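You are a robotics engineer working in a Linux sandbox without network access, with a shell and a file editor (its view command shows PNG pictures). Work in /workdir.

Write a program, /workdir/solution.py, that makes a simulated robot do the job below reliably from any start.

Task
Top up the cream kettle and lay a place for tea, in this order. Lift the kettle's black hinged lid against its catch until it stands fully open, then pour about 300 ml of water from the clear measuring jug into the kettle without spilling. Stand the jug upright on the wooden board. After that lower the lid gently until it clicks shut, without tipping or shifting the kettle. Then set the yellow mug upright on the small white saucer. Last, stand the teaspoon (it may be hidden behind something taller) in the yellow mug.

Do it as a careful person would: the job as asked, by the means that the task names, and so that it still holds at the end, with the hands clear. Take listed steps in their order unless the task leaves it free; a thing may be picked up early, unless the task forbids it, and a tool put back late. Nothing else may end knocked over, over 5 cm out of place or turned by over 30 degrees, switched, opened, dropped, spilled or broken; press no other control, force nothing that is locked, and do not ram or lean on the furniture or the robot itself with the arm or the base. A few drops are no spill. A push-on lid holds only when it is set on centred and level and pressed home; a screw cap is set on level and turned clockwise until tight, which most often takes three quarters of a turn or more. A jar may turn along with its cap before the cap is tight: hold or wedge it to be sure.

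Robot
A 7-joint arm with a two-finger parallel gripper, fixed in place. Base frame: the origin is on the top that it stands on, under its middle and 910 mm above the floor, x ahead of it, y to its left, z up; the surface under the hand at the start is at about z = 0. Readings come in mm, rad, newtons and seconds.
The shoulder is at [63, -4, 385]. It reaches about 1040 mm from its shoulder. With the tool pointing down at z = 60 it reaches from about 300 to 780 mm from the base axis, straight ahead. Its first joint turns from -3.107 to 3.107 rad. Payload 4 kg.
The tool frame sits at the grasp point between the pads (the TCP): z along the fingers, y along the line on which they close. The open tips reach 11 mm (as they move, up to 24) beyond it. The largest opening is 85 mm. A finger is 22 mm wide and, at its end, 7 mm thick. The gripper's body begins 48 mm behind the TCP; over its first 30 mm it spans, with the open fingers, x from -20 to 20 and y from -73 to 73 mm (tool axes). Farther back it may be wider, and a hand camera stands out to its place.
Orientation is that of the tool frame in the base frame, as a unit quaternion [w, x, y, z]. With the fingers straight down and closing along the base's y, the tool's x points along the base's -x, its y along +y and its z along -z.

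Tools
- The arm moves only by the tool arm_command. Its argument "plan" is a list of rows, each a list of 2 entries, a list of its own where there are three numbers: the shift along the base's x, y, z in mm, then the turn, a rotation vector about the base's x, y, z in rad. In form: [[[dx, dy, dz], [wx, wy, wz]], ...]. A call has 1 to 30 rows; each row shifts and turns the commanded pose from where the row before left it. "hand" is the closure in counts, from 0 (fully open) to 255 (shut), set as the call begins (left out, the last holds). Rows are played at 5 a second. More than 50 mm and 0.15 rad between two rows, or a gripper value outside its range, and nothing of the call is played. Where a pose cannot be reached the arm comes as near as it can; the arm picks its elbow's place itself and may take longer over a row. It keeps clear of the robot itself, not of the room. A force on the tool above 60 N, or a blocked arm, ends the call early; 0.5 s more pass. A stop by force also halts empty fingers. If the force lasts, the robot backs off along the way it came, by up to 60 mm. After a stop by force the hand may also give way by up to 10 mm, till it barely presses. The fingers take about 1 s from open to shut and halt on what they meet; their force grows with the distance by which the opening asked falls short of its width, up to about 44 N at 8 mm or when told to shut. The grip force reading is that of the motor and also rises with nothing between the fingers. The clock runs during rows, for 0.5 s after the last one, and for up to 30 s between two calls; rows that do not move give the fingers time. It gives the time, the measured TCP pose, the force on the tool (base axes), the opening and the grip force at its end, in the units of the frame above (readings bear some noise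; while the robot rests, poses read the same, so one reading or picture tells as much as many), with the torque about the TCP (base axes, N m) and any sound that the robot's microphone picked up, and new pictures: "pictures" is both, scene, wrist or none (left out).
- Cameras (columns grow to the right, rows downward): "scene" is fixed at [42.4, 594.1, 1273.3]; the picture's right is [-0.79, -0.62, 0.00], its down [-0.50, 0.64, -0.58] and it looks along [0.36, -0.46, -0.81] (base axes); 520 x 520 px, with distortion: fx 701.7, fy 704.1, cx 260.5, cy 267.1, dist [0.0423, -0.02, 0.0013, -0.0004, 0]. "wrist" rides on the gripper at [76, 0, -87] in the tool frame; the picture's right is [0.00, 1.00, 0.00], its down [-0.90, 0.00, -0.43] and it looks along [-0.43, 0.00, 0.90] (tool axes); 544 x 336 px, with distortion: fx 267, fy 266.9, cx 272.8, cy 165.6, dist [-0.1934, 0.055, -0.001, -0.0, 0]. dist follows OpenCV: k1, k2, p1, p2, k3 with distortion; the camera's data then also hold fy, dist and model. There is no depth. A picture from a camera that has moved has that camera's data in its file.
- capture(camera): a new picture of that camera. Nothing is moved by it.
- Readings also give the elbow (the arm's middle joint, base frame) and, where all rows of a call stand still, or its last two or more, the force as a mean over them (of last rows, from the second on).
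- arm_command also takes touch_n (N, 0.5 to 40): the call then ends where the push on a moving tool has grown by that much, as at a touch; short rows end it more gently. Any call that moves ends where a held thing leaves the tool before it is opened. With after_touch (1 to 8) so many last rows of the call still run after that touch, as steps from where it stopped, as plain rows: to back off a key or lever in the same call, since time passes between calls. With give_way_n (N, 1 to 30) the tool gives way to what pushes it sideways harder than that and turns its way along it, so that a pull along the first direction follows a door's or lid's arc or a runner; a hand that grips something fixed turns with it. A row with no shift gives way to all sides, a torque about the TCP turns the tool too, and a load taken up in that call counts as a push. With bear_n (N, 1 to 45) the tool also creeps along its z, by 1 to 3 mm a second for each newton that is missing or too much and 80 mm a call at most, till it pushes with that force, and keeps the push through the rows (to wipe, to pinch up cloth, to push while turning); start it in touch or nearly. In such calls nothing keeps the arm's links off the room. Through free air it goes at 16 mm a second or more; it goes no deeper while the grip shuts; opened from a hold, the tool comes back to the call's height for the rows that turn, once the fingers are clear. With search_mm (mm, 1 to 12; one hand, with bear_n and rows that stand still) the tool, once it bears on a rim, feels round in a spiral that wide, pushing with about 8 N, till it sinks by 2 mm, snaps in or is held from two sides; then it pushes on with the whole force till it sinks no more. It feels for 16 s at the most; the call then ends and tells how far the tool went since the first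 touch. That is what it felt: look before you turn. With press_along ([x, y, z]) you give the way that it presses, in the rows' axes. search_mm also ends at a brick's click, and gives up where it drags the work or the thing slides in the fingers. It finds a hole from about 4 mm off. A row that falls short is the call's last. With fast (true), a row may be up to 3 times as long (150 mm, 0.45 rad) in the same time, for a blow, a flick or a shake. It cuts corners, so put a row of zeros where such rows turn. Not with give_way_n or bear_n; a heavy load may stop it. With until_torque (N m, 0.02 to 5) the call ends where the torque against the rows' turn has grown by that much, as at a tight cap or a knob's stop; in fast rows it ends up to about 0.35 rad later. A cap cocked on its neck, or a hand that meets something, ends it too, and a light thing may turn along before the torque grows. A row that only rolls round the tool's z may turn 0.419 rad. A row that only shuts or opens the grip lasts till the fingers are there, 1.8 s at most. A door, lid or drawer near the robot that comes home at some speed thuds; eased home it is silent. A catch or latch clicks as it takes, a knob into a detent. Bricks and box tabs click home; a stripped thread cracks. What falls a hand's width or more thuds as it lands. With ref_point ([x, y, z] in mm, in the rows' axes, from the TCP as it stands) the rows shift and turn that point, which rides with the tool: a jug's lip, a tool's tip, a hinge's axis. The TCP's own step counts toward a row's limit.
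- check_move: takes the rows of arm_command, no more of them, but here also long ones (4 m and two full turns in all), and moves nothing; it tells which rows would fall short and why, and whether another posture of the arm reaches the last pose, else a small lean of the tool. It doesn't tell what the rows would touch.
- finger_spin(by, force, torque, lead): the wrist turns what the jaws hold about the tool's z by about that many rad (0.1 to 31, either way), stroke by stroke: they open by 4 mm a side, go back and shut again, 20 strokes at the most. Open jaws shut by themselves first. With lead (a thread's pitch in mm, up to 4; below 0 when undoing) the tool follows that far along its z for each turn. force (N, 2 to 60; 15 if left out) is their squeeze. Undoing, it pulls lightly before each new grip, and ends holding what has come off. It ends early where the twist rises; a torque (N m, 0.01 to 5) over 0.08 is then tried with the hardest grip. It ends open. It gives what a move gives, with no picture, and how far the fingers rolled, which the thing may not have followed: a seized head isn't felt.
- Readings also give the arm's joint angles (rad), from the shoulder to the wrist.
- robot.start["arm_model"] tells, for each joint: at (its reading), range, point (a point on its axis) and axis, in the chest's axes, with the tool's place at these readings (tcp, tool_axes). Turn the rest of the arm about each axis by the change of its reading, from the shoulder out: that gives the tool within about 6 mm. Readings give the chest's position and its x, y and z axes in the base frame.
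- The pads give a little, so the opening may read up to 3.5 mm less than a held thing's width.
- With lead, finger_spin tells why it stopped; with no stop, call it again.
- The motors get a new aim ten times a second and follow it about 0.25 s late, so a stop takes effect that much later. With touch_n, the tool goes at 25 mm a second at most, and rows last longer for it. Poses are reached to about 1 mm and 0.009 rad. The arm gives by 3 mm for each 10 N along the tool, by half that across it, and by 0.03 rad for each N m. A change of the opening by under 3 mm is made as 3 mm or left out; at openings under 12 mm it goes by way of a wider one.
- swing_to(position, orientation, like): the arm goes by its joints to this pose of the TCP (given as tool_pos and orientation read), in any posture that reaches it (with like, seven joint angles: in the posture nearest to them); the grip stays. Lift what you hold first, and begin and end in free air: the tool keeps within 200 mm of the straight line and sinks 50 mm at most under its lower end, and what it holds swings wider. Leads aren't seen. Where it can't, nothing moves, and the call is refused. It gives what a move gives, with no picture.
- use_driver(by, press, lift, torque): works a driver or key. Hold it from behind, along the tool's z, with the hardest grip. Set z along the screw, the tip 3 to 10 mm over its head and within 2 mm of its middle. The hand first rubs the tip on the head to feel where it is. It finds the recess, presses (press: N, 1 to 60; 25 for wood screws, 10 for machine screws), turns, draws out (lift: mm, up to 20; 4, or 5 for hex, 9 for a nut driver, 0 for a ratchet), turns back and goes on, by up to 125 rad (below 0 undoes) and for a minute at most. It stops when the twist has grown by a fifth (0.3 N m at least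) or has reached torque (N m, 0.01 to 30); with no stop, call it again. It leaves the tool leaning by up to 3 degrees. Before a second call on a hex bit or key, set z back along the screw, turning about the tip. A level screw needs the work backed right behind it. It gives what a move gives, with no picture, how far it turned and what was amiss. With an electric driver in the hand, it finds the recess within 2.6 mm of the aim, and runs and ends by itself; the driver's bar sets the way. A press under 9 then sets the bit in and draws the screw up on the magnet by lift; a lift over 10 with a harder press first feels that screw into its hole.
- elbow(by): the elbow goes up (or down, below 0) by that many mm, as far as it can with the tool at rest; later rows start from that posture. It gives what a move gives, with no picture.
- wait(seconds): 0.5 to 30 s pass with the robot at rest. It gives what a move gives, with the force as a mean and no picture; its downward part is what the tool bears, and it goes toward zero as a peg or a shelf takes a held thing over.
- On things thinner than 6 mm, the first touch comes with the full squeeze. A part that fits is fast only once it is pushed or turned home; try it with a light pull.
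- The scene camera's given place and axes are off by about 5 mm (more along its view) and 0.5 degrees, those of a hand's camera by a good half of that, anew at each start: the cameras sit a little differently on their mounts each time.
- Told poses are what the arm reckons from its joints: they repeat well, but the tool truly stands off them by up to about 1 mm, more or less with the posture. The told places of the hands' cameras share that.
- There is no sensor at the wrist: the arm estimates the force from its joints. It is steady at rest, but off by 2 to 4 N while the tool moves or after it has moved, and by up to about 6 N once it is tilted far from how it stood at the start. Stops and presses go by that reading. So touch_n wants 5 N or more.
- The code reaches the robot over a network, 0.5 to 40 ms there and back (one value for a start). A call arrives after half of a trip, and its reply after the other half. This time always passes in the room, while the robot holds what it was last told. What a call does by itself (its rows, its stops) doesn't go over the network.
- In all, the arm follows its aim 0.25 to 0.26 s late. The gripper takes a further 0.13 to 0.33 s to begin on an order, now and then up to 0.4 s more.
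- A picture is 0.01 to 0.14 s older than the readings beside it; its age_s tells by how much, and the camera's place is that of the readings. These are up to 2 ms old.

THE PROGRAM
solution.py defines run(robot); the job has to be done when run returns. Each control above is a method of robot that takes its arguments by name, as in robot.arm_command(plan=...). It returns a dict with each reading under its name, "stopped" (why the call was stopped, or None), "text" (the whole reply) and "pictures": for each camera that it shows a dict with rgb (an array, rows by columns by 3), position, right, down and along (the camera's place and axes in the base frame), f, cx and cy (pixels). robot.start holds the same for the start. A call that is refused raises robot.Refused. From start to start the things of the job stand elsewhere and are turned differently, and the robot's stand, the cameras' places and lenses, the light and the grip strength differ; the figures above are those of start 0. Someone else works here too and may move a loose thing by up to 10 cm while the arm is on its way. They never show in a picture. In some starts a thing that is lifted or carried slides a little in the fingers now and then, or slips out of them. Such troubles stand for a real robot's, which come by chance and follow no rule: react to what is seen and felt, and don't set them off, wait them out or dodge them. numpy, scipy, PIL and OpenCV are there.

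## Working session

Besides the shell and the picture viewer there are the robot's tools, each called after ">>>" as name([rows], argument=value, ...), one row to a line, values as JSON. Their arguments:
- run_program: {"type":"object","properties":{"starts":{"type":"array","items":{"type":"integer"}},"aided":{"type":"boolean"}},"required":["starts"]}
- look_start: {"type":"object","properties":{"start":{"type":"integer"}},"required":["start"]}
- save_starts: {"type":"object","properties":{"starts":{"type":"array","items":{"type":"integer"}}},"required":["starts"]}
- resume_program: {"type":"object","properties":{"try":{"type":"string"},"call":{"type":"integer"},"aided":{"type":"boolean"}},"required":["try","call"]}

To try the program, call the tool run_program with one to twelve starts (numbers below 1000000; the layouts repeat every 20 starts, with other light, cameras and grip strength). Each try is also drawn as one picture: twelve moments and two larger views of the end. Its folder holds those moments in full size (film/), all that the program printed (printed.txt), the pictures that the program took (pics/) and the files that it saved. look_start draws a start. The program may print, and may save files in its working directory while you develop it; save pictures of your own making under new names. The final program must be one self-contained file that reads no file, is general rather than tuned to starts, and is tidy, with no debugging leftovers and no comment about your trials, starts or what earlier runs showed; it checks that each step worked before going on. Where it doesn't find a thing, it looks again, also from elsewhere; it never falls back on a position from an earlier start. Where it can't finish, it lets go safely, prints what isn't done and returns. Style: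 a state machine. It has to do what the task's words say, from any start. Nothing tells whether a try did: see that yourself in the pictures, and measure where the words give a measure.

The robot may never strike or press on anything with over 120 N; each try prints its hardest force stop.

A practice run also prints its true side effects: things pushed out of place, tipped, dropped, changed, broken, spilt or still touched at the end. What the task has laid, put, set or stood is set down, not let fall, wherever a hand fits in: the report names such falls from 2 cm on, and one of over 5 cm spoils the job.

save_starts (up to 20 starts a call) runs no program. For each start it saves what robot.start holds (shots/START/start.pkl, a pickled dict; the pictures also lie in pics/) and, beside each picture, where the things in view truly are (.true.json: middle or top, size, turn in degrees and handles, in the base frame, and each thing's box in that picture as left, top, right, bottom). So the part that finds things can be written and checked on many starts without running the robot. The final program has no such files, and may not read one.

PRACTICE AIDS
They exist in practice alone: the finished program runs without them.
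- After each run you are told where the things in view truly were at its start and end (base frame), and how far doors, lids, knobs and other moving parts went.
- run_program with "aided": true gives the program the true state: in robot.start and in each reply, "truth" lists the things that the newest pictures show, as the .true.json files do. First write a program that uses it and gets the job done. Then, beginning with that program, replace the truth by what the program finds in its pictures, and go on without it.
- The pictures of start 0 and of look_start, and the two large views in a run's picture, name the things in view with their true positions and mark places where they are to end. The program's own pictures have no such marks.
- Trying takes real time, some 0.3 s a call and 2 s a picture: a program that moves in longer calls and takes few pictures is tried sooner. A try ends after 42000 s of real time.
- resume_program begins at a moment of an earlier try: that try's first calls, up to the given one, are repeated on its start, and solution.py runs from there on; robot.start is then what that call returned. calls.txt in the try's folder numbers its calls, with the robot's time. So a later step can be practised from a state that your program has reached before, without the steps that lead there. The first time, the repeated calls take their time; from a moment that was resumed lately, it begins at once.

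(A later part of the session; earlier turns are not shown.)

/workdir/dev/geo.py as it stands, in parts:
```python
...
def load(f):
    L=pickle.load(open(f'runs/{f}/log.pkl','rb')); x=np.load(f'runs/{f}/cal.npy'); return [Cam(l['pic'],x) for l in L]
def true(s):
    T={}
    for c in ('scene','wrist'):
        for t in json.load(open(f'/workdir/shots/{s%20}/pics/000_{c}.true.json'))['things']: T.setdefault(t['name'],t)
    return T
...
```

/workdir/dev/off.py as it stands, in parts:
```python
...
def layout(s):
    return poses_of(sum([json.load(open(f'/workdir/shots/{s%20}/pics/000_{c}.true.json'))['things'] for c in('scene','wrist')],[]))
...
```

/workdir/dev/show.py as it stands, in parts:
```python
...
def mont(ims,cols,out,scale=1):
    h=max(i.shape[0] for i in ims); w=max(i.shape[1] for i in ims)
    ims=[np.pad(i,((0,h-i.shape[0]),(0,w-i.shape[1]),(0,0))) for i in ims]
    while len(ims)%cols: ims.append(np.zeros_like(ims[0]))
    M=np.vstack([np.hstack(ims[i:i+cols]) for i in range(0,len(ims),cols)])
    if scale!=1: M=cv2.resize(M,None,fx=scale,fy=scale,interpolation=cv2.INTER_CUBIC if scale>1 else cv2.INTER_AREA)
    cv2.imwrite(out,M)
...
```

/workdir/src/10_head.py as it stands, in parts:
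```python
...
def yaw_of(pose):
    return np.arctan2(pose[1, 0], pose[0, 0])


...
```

```bash
cd /workdir && ls -R src dev | head -50 && cat src/10_head.py src/20_arm.py src/30_motion.py
```

```text
dev:
ba.py
base0.py
e1.py
e2.py
e3.py
e4.py
ehead.py
geo.py
kin0.py
mont.py
mont2.py
off.py
show.py
summ.py
t.py

src:
10_head.py
20_arm.py
30_motion.py
"""Top up the kettle and lay a place for tea.

A state machine takes the steps in order. Each step looks for its things, plans a grip that
the arm can carry through, acts, and checks the outcome before the next step begins.
Lengths are in mm and angles in rad. A pose is a 4 x 4 matrix in the base frame. A thing's own
frame stands on the counter under its body's axis, with x toward its handle (the spoon: its bowl).
"""
import itertools

import cv2
import numpy as np
from scipy import ndimage, optimize
from scipy.spatial.transform import Rotation

X, Y, Z = np.eye(3)
deg = np.radians

LID_PIVOT = np.array([62.0, 0, 199])
LID_OPEN = deg(82)
KNOB = np.array([-13.0, 0, 222])
KNOB_WIDTH = 24
KETTLE_RIM_Z = 196
JUG_LIP = np.array([-72.0, 0, 144])
JUG_HANDLE_WIDTH = 20
BOARD_Z = 14
MUG_WIDTH = 78
MUG_HEIGHT = 95
SAUCER_Z = 6
POUR_ML = 300


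class Trouble(Exception):
    """A step did not go as planned."""


# ---------------------------------------------------------------- poses

def unit(v):
    return v / np.linalg.norm(v, axis=-1, keepdims=True)


def shift(v):
    pose = np.eye(4)
    pose[:3, 3] = v
    return pose


def turn(axis, angle, about=np.zeros(3)):
    pose = np.eye(4)
    pose[:3, :3] = cv2.Rodrigues(np.asarray(axis, float) * angle)[0]
    pose[:3, 3] = about - pose[:3, :3] @ about
    return pose


def stand(x, y, yaw=0.0, z=0.0):
    return shift([x, y, z]) @ turn(Z, yaw)


def apply(pose, points):
    return np.asarray(points) @ pose[:3, :3].T + pose[:3, 3]


def yaw_of(pose):
    return np.arctan2(pose[1, 0], pose[0, 0])


def wrap(angle):
    return (angle + np.pi) % (2 * np.pi) - np.pi


def rotation_between(a, b):
    """The rotation vector, in base axes, that turns pose a into pose b."""
    return Rotation.from_matrix(b[..., :3, :3] @ np.swapaxes(a[..., :3, :3], -1, -2)).as_rotvec()


def gap(a, b):
    return np.linalg.norm(a[:3, 3] - b[:3, 3])


def between(a, b, count):
    """So many poses on the straight way from a to b, the last of them b."""
    t = np.arange(1, count + 1)[:, None] / count
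    poses = np.tile(a, (count, 1, 1))
    poses[:, :3, :3] = Rotation.from_rotvec(t * rotation_between(a, b)).as_matrix() @ a[:3, :3]
    poses[:, :3, 3] += t * (b[:3, 3] - a[:3, 3])
    return list(poses)


def pinch(point, bearing, lean, flip, reach):
    """The tool's pose for a level pinch at point, which lies reach along the fingers from the TCP.

    The wrist leans from the vertical toward bearing; flip puts the camera under it, not over it.
    """
    over = np.diag([-1.0, 1, -1, 1]) @ turn(Z, np.pi * flip)
    return shift(point) @ turn(Z, bearing) @ turn(Y, lean) @ over @ shift([0, 0, -reach])


def backed(pose, distance):
    return pose @ shift([0, 0, -distance])


def raised(pose, height):
    return shift([0, 0, height]) @ pose


def tip_reach(width):
    """How far the fingertips stand out beyond the TCP at this opening."""
    return np.sqrt(57 ** 2 - (width / 2 - 5.4) ** 2) - 32.5


def closure(width):
    return int(np.clip(round(np.interp(width, [0, 18.4, 52.4, 85], [255, 200, 100, 0])), 0, 255))


# ---------------------------------------------------------------- the arm

# Balls (x, y, z, radius) in the tool frame that cover the hand, and its open fingers.
HAND_BALLS = np.array([[0, 0, -75, 38], [0, 0, -120, 45], [0, 48, -62, 26], [0, -48, -62, 26],
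                       [88, 0, -102, 28], [-48, 0, -120, 28], [58, 0, -172, 42]], float)
FINGER_BALLS = np.array([[0, 47, -2, 15], [0, -47, -2, 15], [0, 55, -30, 20], [0, -55, -30, 20]], float)
LINK_RADIUS = 50
JOINT_MARGIN = 0.06


class Arm:
    """The arm's kinematics, for many postures at once."""

    def __init__(self, start):
        model = start["arm_model"]
        axes, origin = np.array(start["chest axes"]).T, np.array(start["chest position"])
        self.home = np.array(model["at"])
        self.low, self.high = np.array(model["range"]).T
        self.points = np.array(model["point"]) @ axes.T + origin
        self.axes = unit(np.array(model["axis"])) @ axes.T
        self.cross = np.array([np.cross(np.eye(3), axis) for axis in self.axes])
        self.tool = shift(axes @ model["tcp"] + origin)
        self.tool[:3, :3] = Rotation.from_matrix(axes @ np.array(model["tool_axes"]).T).as_matrix()
        self.foot = self.points[0, :2]

    def bearing(self, point):
        """The direction in which a point lies from the arm's foot."""
        return np.arctan2(point[..., 1] - self.foot[1], point[..., 0] - self.foot[0])

    def forward(self, q):
        """Tool poses, joint places and joint axes for the postures q (n x 7)."""
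        rotation, offset = np.tile(np.eye(3), (len(q), 1, 1)), np.zeros((len(q), 3))
        places, axes = np.empty((2, len(q), 7, 3))
        for i, cross in enumerate(self.cross):
            places[:, i] = rotation @ self.points[i] + offset
            axes[:, i] = rotation @ self.axes[i]
            angle = (q[:, i] - self.home[i])[:, None, None]
            rotation = rotation @ (np.eye(3) + np.sin(angle) * cross + (1 - np.cos(angle)) * (cross @ cross))
            offset = places[:, i] - rotation @ self.points[i]
        moved = np.tile(np.eye(4), (len(q), 1, 1))
        moved[:, :3, :3], moved[:, :3, 3] = rotation, offset
        return moved @ self.tool, places, axes

    def settle(self, q, goals, rounds, elbow_up=0.0):
        """Move the postures toward the goal poses; gives them and what is left of the way."""
        for _ in range(rounds):
            poses, places, axes = self.forward(q)
            error = np.c_[(goals - poses)[:, :3, 3] / 300, rotation_between(poses, goals)]
            columns = np.concatenate([np.cross(axes, poses[:, None, :3, 3] - places) / 300, axes], 2)
            jacobian = columns.transpose(0, 2, 1)
            wish = np.zeros_like(q)
            wish[:, 2] = -elbow_up * q[:, 2]
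            rest = error[..., None] - jacobian @ wish[..., None]
            step = wish + (columns @ np.linalg.solve(jacobian @ columns + 1e-3 * np.eye(6), rest))[..., 0]
            step *= np.minimum(1, 0.5 / (np.abs(step).max(1, keepdims=True) + 1e-9))
            q = np.clip(q + step, self.low, self.high)
        return q, 300 * np.linalg.norm(error, axis=1)

    def postures(self, goals):
        """Elbow-up postures for the goal poses, with the goal that each one is for."""
        wrists = goals[:, :3, 3] - 310 * goals[:, :3, 2]
        seeds = np.array([[0, 0.6, 0, 1.3, 0, 1.0, roll] for roll in (-2.2, 0, 2.2)])
        q = np.repeat(seeds[None], len(goals), 0)
        q[:, :, 0] = self.bearing(wrists)[:, None]
        owner = np.repeat(np.arange(len(goals)), len(seeds))
        q, _ = self.settle(q.reshape(-1, 7), goals[owner], 20, elbow_up=0.4)
        q, error = self.settle(q, goals[owner], 4)
        keep = (error < 1) & (self.margin(q) > JOINT_MARGIN)
        for back in (1, 2):
            same = (owner[back:] == owner[:-back]) & (np.abs(q[back:] - q[:-back]).max(1) < 0.5)
            keep[back:] &= ~(same & keep[:-back])
        return q[keep], owner[keep]

    def margin(self, q):
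        return np.minimum(q - self.low, self.high - q).min(-1)

    def clearance(self, q, posts, balls):
        """The least distance of the arm and the tool's balls from the counter and from upright posts.

        A post is (x, y, radius, height).
        """
        poses, places, _ = self.forward(q)
        t = np.linspace(0, 1, 6)[:, None]
        links = [places[:, None, a] * (1 - t) + places[:, None, b] * t for a, b in ((2, 3), (3, 5), (5, 6))]
        tool = balls[:, :3] @ poses[:, :3, :3].transpose(0, 2, 1) + poses[:, None, :3, 3]
        centres = np.concatenate(links + [tool], 1)
        radii = np.r_[np.full(18, LINK_RADIUS), balls[:, 3]]
        least = (centres[..., 2] - radii).min(1)
        for x, y, radius, height in posts:
            aside = np.maximum(np.hypot(centres[..., 0] - x, centres[..., 1] - y) - radius, 0)
            least = np.minimum(least, (np.hypot(aside, np.maximum(centres[..., 2] - height, 0)) - radii).min(1))
        own = np.hypot(*(centres[:, 12:, :2] - self.foot).T).T - radii[12:] - LINK_RADIUS
        return np.minimum(least, np.where(centres[:, 12:, 2] < 500, own, np.inf).min(1))

    def rate(self, q, paths, posts, balls):
        """Follow each path (n x k poses) from its posture; gives how well each goes (-inf: not at all)."""
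        alive = np.arange(len(q))
        margin, clearance, effort = np.full(len(q), np.inf), np.full(len(q), np.inf), np.zeros(len(q))
        q = q.copy()
        for k in range(paths.shape[1]):
            moved, error = self.settle(q[alive], paths[alive, k], 4)
            effort[alive] += np.abs(moved - q[alive]).max(1)
            q[alive] = moved
            margin[alive] = np.minimum(margin[alive], self.margin(moved))
            clearance[alive] = np.minimum(clearance[alive], self.clearance(moved, posts, balls))
            alive = alive[(error < 3) & (margin[alive] > JOINT_MARGIN) & (clearance[alive] > 3)]
            if not len(alive):
                break
        score = np.full(len(q), -np.inf)
        score[alive] = (6 * np.minimum(margin, 0.35) + np.minimum(clearance, 40) / 20 - 0.1 * effort)[alive]
        return score, q

    def ranked(self, options, posts, balls=HAND_BALLS, start=None):
        """The options that the arm can carry out, best first, each with the posture to begin in.

        An option is a dict with a path (all of one length) and perhaps a cost.
        """
        paths = np.array([option["path"] for option in options])
        if start is None:
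            q, owner = self.postures(paths[:, 0])
        else:
            q, owner = np.tile(start, (len(paths), 1)), np.arange(len(paths))
        if not len(q):
            return []
        score, last = self.rate(q, paths[owner], posts, balls)
        score -= np.array([option.get("cost", 0) for option in options])[owner]
        return [dict(options[owner[i]], posture=q[i], last=last[i], score=score[i])
                for i in np.argsort(-score) if np.isfinite(score[i])]


# ---------------------------------------------------------------- moving

FREE_PACE = (45.0, 0.14)
CARRY_PACE = (22.0, 0.08)
NEAR_PACE = (12.0, 0.05)
FINE_PACE = (4.0, 0.04)
STILL = [[0, 0, 0], [0, 0, 0]]


class Motion:
    """Drives the robot and keeps its latest readings."""

    def __init__(self, robot):
        self.robot = robot
        self.arm = Arm(robot.start)
        self.reading = robot.start
        self.heard = ""

    @property
    def pose(self):
        pose = shift(self.reading["tool_pos"])
        pose[:3, :3] = Rotation.from_quat(np.roll(self.reading["orientation"], -1)).as_matrix()
        return pose

    @property
    def joints(self):
        return np.array(self.reading["joint angles"])

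    @property
    def width(self):
        return self.reading["width"]

    def command(self, rows, **options):
        self.reading = self.robot.arm_command(plan=rows, pictures="none", **options)
        self.heard += self.reading["text"]
        return self.reading["stopped"]

    def rest(self, seconds=0.5):
        self.reading = self.robot.wait(seconds=seconds)
        self.heard += self.reading["text"]

    def rows(self, path, pace):
        poses = [self.pose]
        for goal in path:
            steps = max(gap(poses[-1], goal) / pace[0], np.linalg.norm(rotation_between(poses[-1], goal)) / pace[1])
            poses += between(poses[-1], goal, max(1, int(np.ceil(steps))))
        return [[(b - a)[:3, 3].tolist(), rotation_between(a, b).tolist()] for a, b in zip(poses, poses[1:])]

    def glide(self, path, pace, **options):
        """Go through the poses; gives why the arm was stopped on the way, or None."""
        rows = self.rows(path, pace)
        for first in range(0, len(rows), 30):
            stopped = self.command(rows[first:first + 30], **options)
            if stopped:
                return stopped
        return None

    def go(self, path, pace, **options):
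        stopped = self.glide(path, pace, **options)
        if stopped:
            raise Trouble(f"the arm was stopped: {stopped}")
        if gap(self.pose, path[-1]) > 8 or np.linalg.norm(rotation_between(self.pose, path[-1])) > 0.08:
            raise Trouble("the arm fell short of its goal")

    def open_to(self, width):
        self.command([STILL] * 3, hand=closure(width))

    def swing(self, pose, posture):
        orientation = np.roll(Rotation.from_matrix(pose[:3, :3]).as_quat(), 1)
        try:
            self.reading = self.robot.swing_to(position=pose[:3, 3].tolist(), orientation=orientation.tolist(),
                                               like=posture.tolist())
        except self.robot.Refused as refusal:
            raise Trouble(f"the arm found no way: {refusal}") from None

    def route(self, posture, posts, balls):
        """Postures on a way by the joints that passes over the posts, drawn back at the shoulder if need be."""
        start = self.joints
        ends = self.arm.clearance(np.array([start, posture]), posts, balls)
        routes = []
        for first, second in itertools.product((0, 0.15, 0.3, 0.5), repeat=2):
            back = np.eye(7)[1]
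            corners = [start, start - first * back, posture - second * back, posture]
            steps = [np.linspace(a, b, 2 + int(np.abs(b - a).max() / 0.1))[1:]
                     for a, b in zip(corners, corners[1:]) if np.abs(b - a).max() > 0]
            q = np.concatenate(steps or [posture[None]])
            t = np.arange(1, len(q) + 1)
            wanted = np.minimum(50, np.minimum(ends[0] - 2 + 6 * t, ends[1] - 2 + 6 * (len(q) - t)))
            lack = max(0, (wanted - self.arm.clearance(q, posts, balls)).max())
            routes.append((lack + first + second, q))
        return min(routes, key=lambda route: route[0])[1]

    def travel(self, pose, posture, posts, balls):
        """Take the hand through free air to the pose, and the arm to the posture."""
        q = self.route(posture, posts, balls)
        path = list(self.arm.forward(q)[0][:-1]) + [pose]
        stopped = self.glide(path, FREE_PACE)
        if np.abs(self.joints - posture)[:4].max() > 0.35 or np.abs(self.joints - posture).max() > 1.2 or gap(self.pose, pose) > 8:
            print('   posture off', self.joints, posture.round(2), gap(self.pose, pose), stopped)
            self.swing(pose, posture)
```

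```bash
cd /workdir && cat dev/ehead.py dev/e3.py dev/e4.py dev/off.py dev/geo.py dev/show.py
```

```text
import pickle
np.set_printoptions(precision=2,suppress=True,linewidth=160)
OFF={'kettle':-31,'measuring jug':-14.5,'mug':-19}
NAMES={'kettle':'kettle','jug':'measuring jug','mug':'mug','saucer':'saucer','spoon':'teaspoon','board':'board'}
def poses_of(things):
    T={t['name']:t for t in things}; out={}
    for k,n in NAMES.items():
        if n in T:
            t=T[n]; c=t.get('centre') or t['top']; out[k]=stand(c[0],c[1],deg(t['yaw']))@shift([OFF.get(n,0),0,0])
    return out
def kposts(K,op):
    P=[(*apply(K,[0,0,0])[:2],62,207),(*apply(K,[0,0,0])[:2],78,80),(*apply(K,[-60,0,0])[:2],20,197),(*apply(K,[85,0,0])[:2],12,190),(*apply(K,[105,0,0])[:2],12,190),(*apply(K,[128,0,0])[:2],12,180)]
    if op: P+=[(*apply(K,[57,y,0])[:2],14,304) for y in(-45,-22,0,22,45)]+[(*apply(K,[72,0,0])[:2],15,290)]
    return P
def pour(K,d,th):
    return shift(apply(K,[-18,0,228]))@turn(Z,d+np.pi)@turn(Y,-th)@shift(-JUG_LIP)
LOG=[]
def run(robot):
    try: main(robot)
    finally: pickle.dump(LOG,open('log.pkl','wb'))
def main(robot):
    m=Motion(robot); arm=m.arm; L=poses_of(robot.start['truth']); ALL=np.r_[HAND_BALLS,FINGER_BALLS]
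    def snap(tag,cam='wrist',show=()):
        r=robot.capture(camera=cam); LOG.append(dict(tag=tag,pic=r['pictures'][cam],r={k:v for k,v in m.reading.items() if k not in('pictures','scene','wrist')},truth=r.get('truth'))); L.update(poses_of(r['truth']))
        for t in r['truth']:
            if t['name'] in show: print('    ',{k:v for k,v in t.items() if k in('name','centre','yaw','tilt','now') or k not in('size','foot_top_z','handles','moves','axis','pivot','shut_open','box')})
    def rep(tag):
        r=m.reading; print(tag,r['time_s'],r['ft_force'],r['wrist_torque'],r['width'],r['grasp_force'],r['stopped'],[l for l in r['text'].split('\n') if l.split(':')[0] not in('time_s','tool_pos','orientation','ft_force','wrist_torque','width','grasp_force','joint angles','elbow','chest position','chest axes','mean force') and 'allow' not in l])
import pickle
np.set_printoptions(precision=2,suppress=True,linewidth=160)
OFF={'kettle':-31,'measuring jug':-14.5,'mug':-19}
NAMES={'kettle':'kettle','jug':'measuring jug','mug':'mug','saucer':'saucer','spoon':'teaspoon','board':'board'}
def poses_of(things):
    T={t['name']:t for t in things}; out={}
    for k,n in NAMES.items():
        if n in T:
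            t=T[n]; c=t.get('centre') or t['top']; out[k]=stand(c[0],c[1],deg(t['yaw']))@shift([OFF.get(n,0),0,0])
    return out
def kposts(K,op):
    P=[(*apply(K,[0,0,0])[:2],62,207),(*apply(K,[0,0,0])[:2],78,80),(*apply(K,[-60,0,0])[:2],20,197),(*apply(K,[85,0,0])[:2],12,190),(*apply(K,[105,0,0])[:2],12,190),(*apply(K,[128,0,0])[:2],12,180)]
    if op: P+=[(*apply(K,[57,y,0])[:2],14,304) for y in(-45,-22,0,22,45)]+[(*apply(K,[72,0,0])[:2],15,290)]
    return P
def pour(K,d,th):
    return shift(apply(K,[-18,0,228]))@turn(Z,d+np.pi)@turn(Y,-th)@shift(-JUG_LIP)
LOG=[]
def run(robot):
    try: main(robot)
    finally: pickle.dump(LOG,open('log.pkl','wb'))
def main(robot):
    m=Motion(robot); arm=m.arm; L=poses_of(robot.start['truth']); ALL=np.r_[HAND_BALLS,FINGER_BALLS]
    def snap(tag,cam='wrist',show=()):
        r=robot.capture(camera=cam); LOG.append(dict(tag=tag,pic=r['pictures'][cam],r={k:v for k,v in m.reading.items() if k not in('pictures','scene','wrist')},truth=r.get('truth'))); L.update(poses_of(r['truth']))
        for t in r['truth']:
            if t['name'] in show: print('    ',{k:v for k,v in t.items() if k in('name','centre','yaw','tilt','now') or k not in('size','foot_top_z','handles','moves','axis','pivot','shut_open','box')})
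    def rep(tag):
        r=m.reading; print(tag,r['time_s'],r['ft_force'],r['wrist_torque'],r['width'],r['grasp_force'],r['stopped'],[l for l in r['text'].split('\n') if l.split(':')[0] not in('time_s','tool_pos','orientation','ft_force','wrist_torque','width','grasp_force','joint angles','elbow','chest position','chest axes','mean force') and 'allow' not in l])
    p=stand(500,0,0,420)@np.diag([1.,-1,-1,1])@turn(Y,.3); q,_=arm.postures(p[None]); m.swing(p,q[0]); snap('over')
    K=L['kettle']; J=L['jug']
    opts=[]
    for b,l,f in itertools.product(range(0,360,30),(20,40),(0,)):
        g=pinch(KNOB,deg(b),deg(l),f,tip_reach(24)-8)
        path=[K@backed(g,100),K@backed(g,50)]+[K@turn(Y,a,LID_PIVOT)@g for a in np.linspace(0,LID_OPEN,8)]; path+=[backed(path[-1],50),backed(path[-1],100)]
        opts.append(dict(path=path,g=g,k=(b,l,f)))
    posts=kposts(K,0)+[(*J[:2,3],100,145)]
    o=arm.ranked(opts,posts)[0]; g=lg=o['g']; print(o['k'])
    m.travel(o['path'][0],o['posture'],posts,ALL); snap('prelid'); m.open_to(50); m.go([K@g],NEAR_PACE); rep('at'); snap('atknob')
    m.open_to(0); rep('grip')
    for a0,a1 in((0,4),(4,10),(10,40),(40,75),(75,82)):
        m.go([K@turn(Y,a,LID_PIVOT)@g for a in deg(np.linspace(a0,a1,5)[1:])],FINE_PACE); rep(a1); snap('lid',cam='scene',show=('kettle lid',))
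    snap('lid open'); m.open_to(50); m.go([backed(m.pose,100)],NEAR_PACE); m.open_to(85); snap('lid free',show=('kettle lid','kettle'))
    K=L['kettle']
    opts=[]
    for l,f in ([(0,0)] if K[0,3]>640 else [(20,1)]):
        g=pinch([94,0,110],0,deg(l),f,5)
        for d in range(110,251,10):
          for w in (0,1):
            d_=yaw_of(K)+deg(d)+np.pi; dy=wrap(d_+np.pi-yaw_of(J)); 
            if w: dy-=2*np.pi*np.sign(dy)
            if abs(dy)>4.5: continue
            pre=shift([-60*np.cos(d_),-60*np.sin(d_),60])@pour(K,d_,deg(35))
            mid=stand(*(.5*J[:2,3]+.5*pre[:2,3]-[30,0]),yaw_of(J)+dy,220)
            a=J[:2,3]; 
            path=[J@backed(g,90),J@g,raised(J,110)@g]+[stand(*(a+(mid[:2,3]-a)*t),yaw_of(J)+dy*t,220)@g for t in np.linspace(0,1,12)]+[p@g for p in between(mid,pre,5)+between(pre,pour(K,d_,deg(55)),3)+[pour(K,d_,deg(x)) for x in(65,75,85)]]
            opts.append(dict(path=path,k=(l,f,d),g=g,d=d_))
    for d in (): pass
    opts2=[]
    posts=kposts(K,1); rk=arm.ranked(opts,posts); print([o['k'] for o in rk])
    o=rk[0]; g=o['g']; P=o['path']; d_=o['d']
    m.travel(P[0],o['posture'],posts+[(*J[:2,3],100,145)],ALL); snap('prejug',show=('measuring jug',)); m.open_to(50); m.go([P[1]],NEAR_PACE); rep('at'); snap('atjug')
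    m.open_to(0); rep('grip'); snap('gripjug')
    m.go([P[2]],NEAR_PACE); m.rest(); rep('lift'); snap('lifted',show=('measuring jug',)); print(m.pose[:3,3]-P[2][:3,3],rotation_between(P[2],m.pose)*100)
    m.go(P[3:23],CARRY_PACE); rep('55'); snap('t55',show=('measuring jug',)); snap('t55','scene')
    for th in (60,64,68,72):
        m.go([pour(K,d_,deg(th))@g],(3,.015)); m.rest(2); rep(th); snap('t%d'%th,show=('measuring jug',)); snap('t%d'%th,'scene')
    m.go(P[22:1:-1],CARRY_PACE); snap('back',show=('measuring jug',)); m.glide([raised(P[1],10)],NEAR_PACE); m.glide([raised(P[1],-5)],FINE_PACE,touch_n=8); rep('down'); print(m.pose[:3,3]-P[1][:3,3]); m.open_to(50); m.go([P[0]],NEAR_PACE); snap('left',show=('measuring jug',))
    snap('kettle','scene')
FLIP=0
    p=stand(450,100,0,400)@np.diag([1.,-1,-1,1])@turn(Y,.3); q,_=arm.postures(p[None]); m.swing(p,q[0])
    K=L['kettle']
    def tilt():
        r=robot.capture(camera='wrist'); L.update(poses_of(r['truth'])); t=[t for t in r['truth'] if t['name']=='measuring jug']
        return (t[0]['tilt'],t[0]['centre'][2]) if t else None
    tests=[([95,0,z],[0],0,5,40) for z in(90,87,94,98,102)]+[([x,0,90],[0],0,5,40) for x in(90,100)]+[([95,0,90],[0],l,5,40) for l in(-10,-5,5,10,20)]+[([95,0,80],[-90],45,5,30),([95,0,75],[-90],35,5,30)]
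    last=None
    for pt,bs,l,reach,op in tests:
        J=L['jug']; posts=kposts(K,0)
        opts=[]
        for b,f in itertools.product(bs,(0,)):
            g=pinch(pt,deg(b),deg(l),f,reach); opts.append(dict(path=[J@backed(g,80),J@g,raised(J@g,30)],g=g,cost=f*.5,k=(b,f)))
        rk=arm.ranked(opts,posts)
        if not rk: print(pt,l,'unreachable'); continue
        o=rk[0]; P=o['path']
        m.open_to(op)
        if last==bs: m.go([P[0]],CARRY_PACE)
        else: m.travel(P[0],o['posture'],posts+[(*J[:2,3],100,145)],ALL)
        last=bs
        st=m.glide([P[1]],NEAR_PACE,touch_n=12)
        if st: print(pt,l,st); m.go([P[0]],NEAR_PACE); continue
        m.open_to(0); m.go([P[2]],(6,.05)); out=[m.width,tilt()]
        for h in(45,90,140):
            if out[-1][0]>7: break
            m.command([[[0,0,h],[0,0,0]],STILL,STILL,[[0,0,-h],[0,0,0]],STILL],fast=True); out.append(tilt())
        print(pt,bs,l,out,m.reading['grasp_force']); snap(f'{pt} {l}')
        m.go([raised(P[1],.5)],(6,.05)); m.open_to(op); m.go([P[0]],NEAR_PACE); tilt()
import sys,pickle,json,time,glob
sys.path.insert(0,'/workdir/dev')
for f in sorted(glob.glob('/workdir/src/[1-3]*.py')): exec(open(f).read())
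np.set_printoptions(precision=2,suppress=True,linewidth=160)
OFF={'kettle':-31,'measuring jug':-14.5,'mug':-19}
NAMES={'kettle':'kettle','jug':'measuring jug','mug':'mug','saucer':'saucer','spoon':'teaspoon','board':'board'}
def poses_of(things):
    T={t['name']:t for t in things}; out={}
    for k,n in NAMES.items():
        if n in T:
            t=T[n]; c=t.get('centre') or t['top']; out[k]=stand(c[0],c[1],deg(t['yaw']))@shift([OFF.get(n,0),0,0])
    if 'dish soap cap' in T: out['bottle']=stand(*T['dish soap cap']['centre'][:2])
    return out
def layout(s):
    return poses_of(sum([json.load(open(f'/workdir/shots/{s%20}/pics/000_{c}.true.json'))['things'] for c in('scene','wrist')],[]))
def start(s): return pickle.load(open(f'/workdir/shots/{s}/start.pkl','rb'))
import sys,pickle,cv2,numpy as np,json
sys.path.insert(0,'/workdir/dev')
from show import mont
from ba import *
class Cam:
    def __init__(s,p,x=np.zeros(6)):
        R=camR(p); s.o=np.array(p['position'])+R@x[:3]; s.R=R@Rot.from_rotvec(x[3:6]/100).as_matrix(); s.p=p; s.im=np.ascontiguousarray(p['rgb'][:,:,::-1])
    def proj(s,X):
        c=(np.asarray(X,float)-s.o)@s.R; x=c[...,0]/c[...,2]; y=c[...,1]/c[...,2]; r=x*x+y*y; k1,k2,p1,p2,k3=s.p['dist']
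        g=1+k1*r+k2*r*r
        return np.stack([s.p['f']*(x*g+2*p1*x*y+p2*(r+2*x*x))+s.p['cx'],s.p['fy']*(y*g+p1*(r+2*y*y)+2*p2*x*y)+s.p['cy']],-1)
    def plane(s,o,eu,ev,ur,vr,res=.25,grid=10):
        u=np.arange(ur[0],ur[1],res); v=np.arange(vr[1],vr[0],-res); U,V=np.meshgrid(u,v)
        uv=s.proj(np.array(o)+U[...,None]*eu+V[...,None]*ev).astype(np.float32)
        im=cv2.remap(s.im,uv[...,0],uv[...,1],cv2.INTER_CUBIC); im=(255*(im/255.)**.75).astype(np.uint8)
        if grid:
            for a in range(int(np.ceil(ur[0]/grid))*grid,int(ur[1]),grid):
                for b in range(int(np.ceil(vr[0]/grid))*grid,int(vr[1]),grid):
                    cv2.circle(im,(int(round((a-ur[0])/res)),int(round((vr[1]-b)/res))),1,(0,0,255) if a%50 and b%50 else (0,255,0),-1)
                if a%20==0: cv2.putText(im,str(a),(int((a-ur[0])/res)-10,12),0,.4,(255,0,0),1)
            for b in range(int(np.ceil(vr[0]/20))*20,int(vr[1]),20): cv2.putText(im,str(b),(2,int((vr[1]-b)/res)+4),0,.4,(255,0,0),1)
        return im
def load(f):
    L=pickle.load(open(f'runs/{f}/log.pkl','rb')); x=np.load(f'runs/{f}/cal.npy'); return [Cam(l['pic'],x) for l in L]
def true(s):
    T={}
    for c in ('scene','wrist'):
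        for t in json.load(open(f'/workdir/shots/{s%20}/pics/000_{c}.true.json'))['things']: T.setdefault(t['name'],t)
    return T
def frame(t):
    a=np.radians(t['yaw']); c=np.array(t.get('centre') or t['top']); c[2]=0
    return c,np.array([np.cos(a),np.sin(a),0]),np.array([-np.sin(a),np.cos(a),0]),np.array([0,0,1.])
import sys,pickle,cv2,numpy as np
def mont(ims,cols,out,scale=1):
    h=max(i.shape[0] for i in ims); w=max(i.shape[1] for i in ims)
    ims=[np.pad(i,((0,h-i.shape[0]),(0,w-i.shape[1]),(0,0))) for i in ims]
    while len(ims)%cols: ims.append(np.zeros_like(ims[0]))
    M=np.vstack([np.hstack(ims[i:i+cols]) for i in range(0,len(ims),cols)])
    if scale!=1: M=cv2.resize(M,None,fx=scale,fy=scale,interpolation=cv2.INTER_CUBIC if scale>1 else cv2.INTER_AREA)
    cv2.imwrite(out,M)
if __name__=='__main__':
    pat=sys.argv[1]; cols=int(sys.argv[2]); ims=[]
    for f in sys.argv[3:]:
        for i,l in enumerate(pickle.load(open(f'runs/{f}/log.pkl','rb'))):
            if any(p in l['tag'] for p in pat.split('|')):
                im=np.ascontiguousarray(l['pic']['rgb'][:,:,::-1]); cv2.putText(im,f"{i} {l['tag']}",(3,14),0,.5,(0,255,255),1); ims.append(im)
    mont(ims,cols,'view/a.png'); print(len(ims))
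```

View /workdir/start0/pics/000_scene.png

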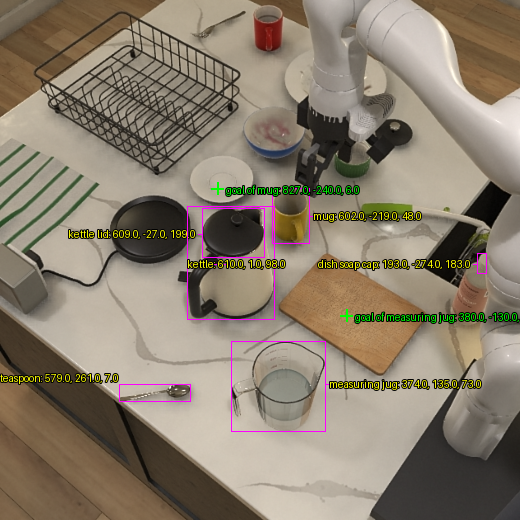

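```bash
cd /workdir && cat > dev/t.py <<'E'
exec(open('/workdir/dev/off.py').read())
for s in range(20):
    L=layout(s)
    print(s,' '.join(f"{k}({v[0,3]:.0f},{v[1,3]:.0f},{np.degrees(yaw_of(v)):.0f})" for k,v in L.items()))
E
python3 dev/t.py; python3 - <<'E'
import json
d=json.load(open('/workdir/shots/0/pics/000_scene.true.json'))
for t in d['things']: print(t)
print({k:v for k,v in d.items() if k!='things'})
E
```

```text
0 kettle(610,-30,90) jug(366,123,56) mug(618,-230,145) saucer(827,-240,-84) spoon(579,261,-135) board(380,-130,0) bottle(193,-274,0)
1 kettle(686,103,-75) jug(377,196,126) mug(705,-213,83) saucer(850,-180,0) spoon(669,308,-142) board(430,-80,0) bottle(243,-224,0)
2 kettle(714,91,-92) jug(460,183,179) mug(736,-267,-130) saucer(900,-180,0) spoon(661,239,-17) board(476,-55,85) bottle(293,-224,0)
3 kettle(629,-27,-89) jug(446,89,-97) mug(658,-367,-169) saucer(800,-230,0) spoon(583,218,12) board(380,-130,0)
4 kettle(660,-30,90) jug(459,194,167) mug(675,-247,77) saucer(850,-230,0) spoon(676,237,40) board(453,-122,103) bottle(243,-274,0)
5 kettle(710,20,90) jug(367,135,-28) mug(732,-186,-119) saucer(900,-180,0) spoon(671,316,-45) board(480,-80,0)
6 kettle(690,79,102) jug(378,206,-135) mug(685,-184,76) saucer(850,-180,0) spoon(656,299,-25) board(363,-65,7) bottle(243,-224,0)
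7 kettle(610,20,90) jug(327,155,58) mug(632,-264,96) saucer(800,-180,0) spoon(696,253,124) board(380,-80,0) bottle(193,-224,0)
8 kettle(724,45,-94) jug(444,176,106) mug(739,-262,-144) saucer(900,-168,-93) spoon(669,260,10) board(506,-62,97) bottle(293,-224,0)
9 kettle(660,20,90) jug(417,161,-151) mug(682,-164,123) saucer(842,-187,98) spoon(753,296,141) board(420,-64,179) bottle(243,-224,0)
10 kettle(628,-70,90) jug(388,161,40) mug(647,-219,-145) saucer(805,-163,88) spoon(659,193,-19) board(380,-80,0) bottle(193,-224,0)
11 kettle(470,367,-37) jug(248,431,-108) mug(781,118,166) saucer(799,332,45) spoon(404,554,-141) board(411,117,134) bottle(401,-128,0)
12 kettle(663,31,-89) jug(403,145,-14) mug(695,-245,170) saucer(850,-180,0) spoon(752,319,-150) board(430,-80,0)
13 kettle(669,-46,97) jug(518,272,-72) mug(700,-236,179) saucer(850,-180,0) spoon(665,231,113) board(310,-61,-179)
14 kettle(693,62,-77) jug(401,227,4) mug(676,-283,96) saucer(850,-180,0) spoon(650,323,-164) board(374,-53,177)
15 kettle(621,76,-90) jug(287,124,-153) mug(612,-193,-38) saucer(800,-180,0) spoon(579,291,99) board(380,-80,0)
16 kettle(685,45,95) jug(470,228,-49) mug(739,-191,76) saucer(900,-180,0) spoon(728,323,30) board(430,-16,172)
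17 kettle(714,49,-81) jug(477,162,-64) mug(719,-221,-169) saucer(900,-230,0) spoon(708,219,133) board(480,-130,0) bottle(293,-274,0)
18 kettle(685,26,96) jug(472,265,-105) mug(654,-147,154) saucer(859,-166,-93) spoon(663,290,-33) board(397,-70,-174)
19 kettle(594,-17,-92) jug(366,171,21) mug(666,-261,-117) saucer(900,-188,179) spoon(664,235,13) board(395,-79,-90)
{'name': 'kettle lid', 'centre': [609.0, -27.0, 199.0], 'handles': [[610.0, -43.0, 222.0]], 'moves': 'turns', 'axis': [-1.0, 0.0, 0.0], 'pivot': [610.0, 32.0, 199.0], 'now': -0.0, 'shut_open': [0.0, 82.0], 'box': [202, 208, 264, 257]}
{'name': 'measuring jug', 'centre': [374.0, 135.0, 73.0], 'size': [173.0, 120.0, 145.0], 'yaw': 56.0, 'tilt': 0, 'foot_top_z': [0.0, 145.0], 'handles': [[420.0, 201.0, 80.0]], 'box': [231, 341, 325, 431]}
{'name': 'kettle', 'centre': [610.0, 1.0, 98.0], 'size': [219.0, 156.0, 196.0], 'yaw': 90.0, 'tilt': 0, 'foot_top_z': [0.0, 196.0], 'handles': [[610.0, 95.0, 113.0]], 'box': [187, 206, 274, 319]}
{'name': 'board', 'top': [380.0, -130.0, 14.0], 'size': [239.0, 162.0], 'yaw': 0.0}
{'name': 'mug', 'centre': [602.0, -219.0, 48.0], 'size': [116.0, 78.0, 95.0], 'yaw': 145.0, 'tilt': 0, 'foot_top_z': [0.0, 95.0], 'handles': [[559.0, -188.0, 56.0]], 'box': [272, 188, 309, 243]}
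{'name': 'saucer', 'top': [827.0, -240.0, 6.0], 'size': [70.0, 70.0], 'yaw': -84.0}
{'name': 'teaspoon', 'centre': [579.0, 261.0, 7.0], 'size': [140.0, 29.0, 14.0], 'yaw': -135.0, 'tilt': 0, 'foot_top_z': [0.0, 14.0], 'handles': [[593.0, 275.0, 7.0]], 'box': [119, 384, 190, 401]}
{'name': 'dish soap cap', 'centre': [193.0, -274.0, 183.0], 'size': [32.0, 32.0, 21.0], 'yaw': -110.0, 'tilt': 0, 'foot_top_z': [172.0, 193.0], 'box': [477, 253, 486, 273]}
{'time_s': 0.0}
```

```bash
cd /workdir && python3 - <<'E'
import sys; sys.path.insert(0,'dev')
from show import *
ims=[cv2.imread(f'shots/{s}/pics/000_scene.png') for s in (1,5,9,11,15,18)]
mont(ims,3,'view/a.png')
E
```

```text
(no output)
```

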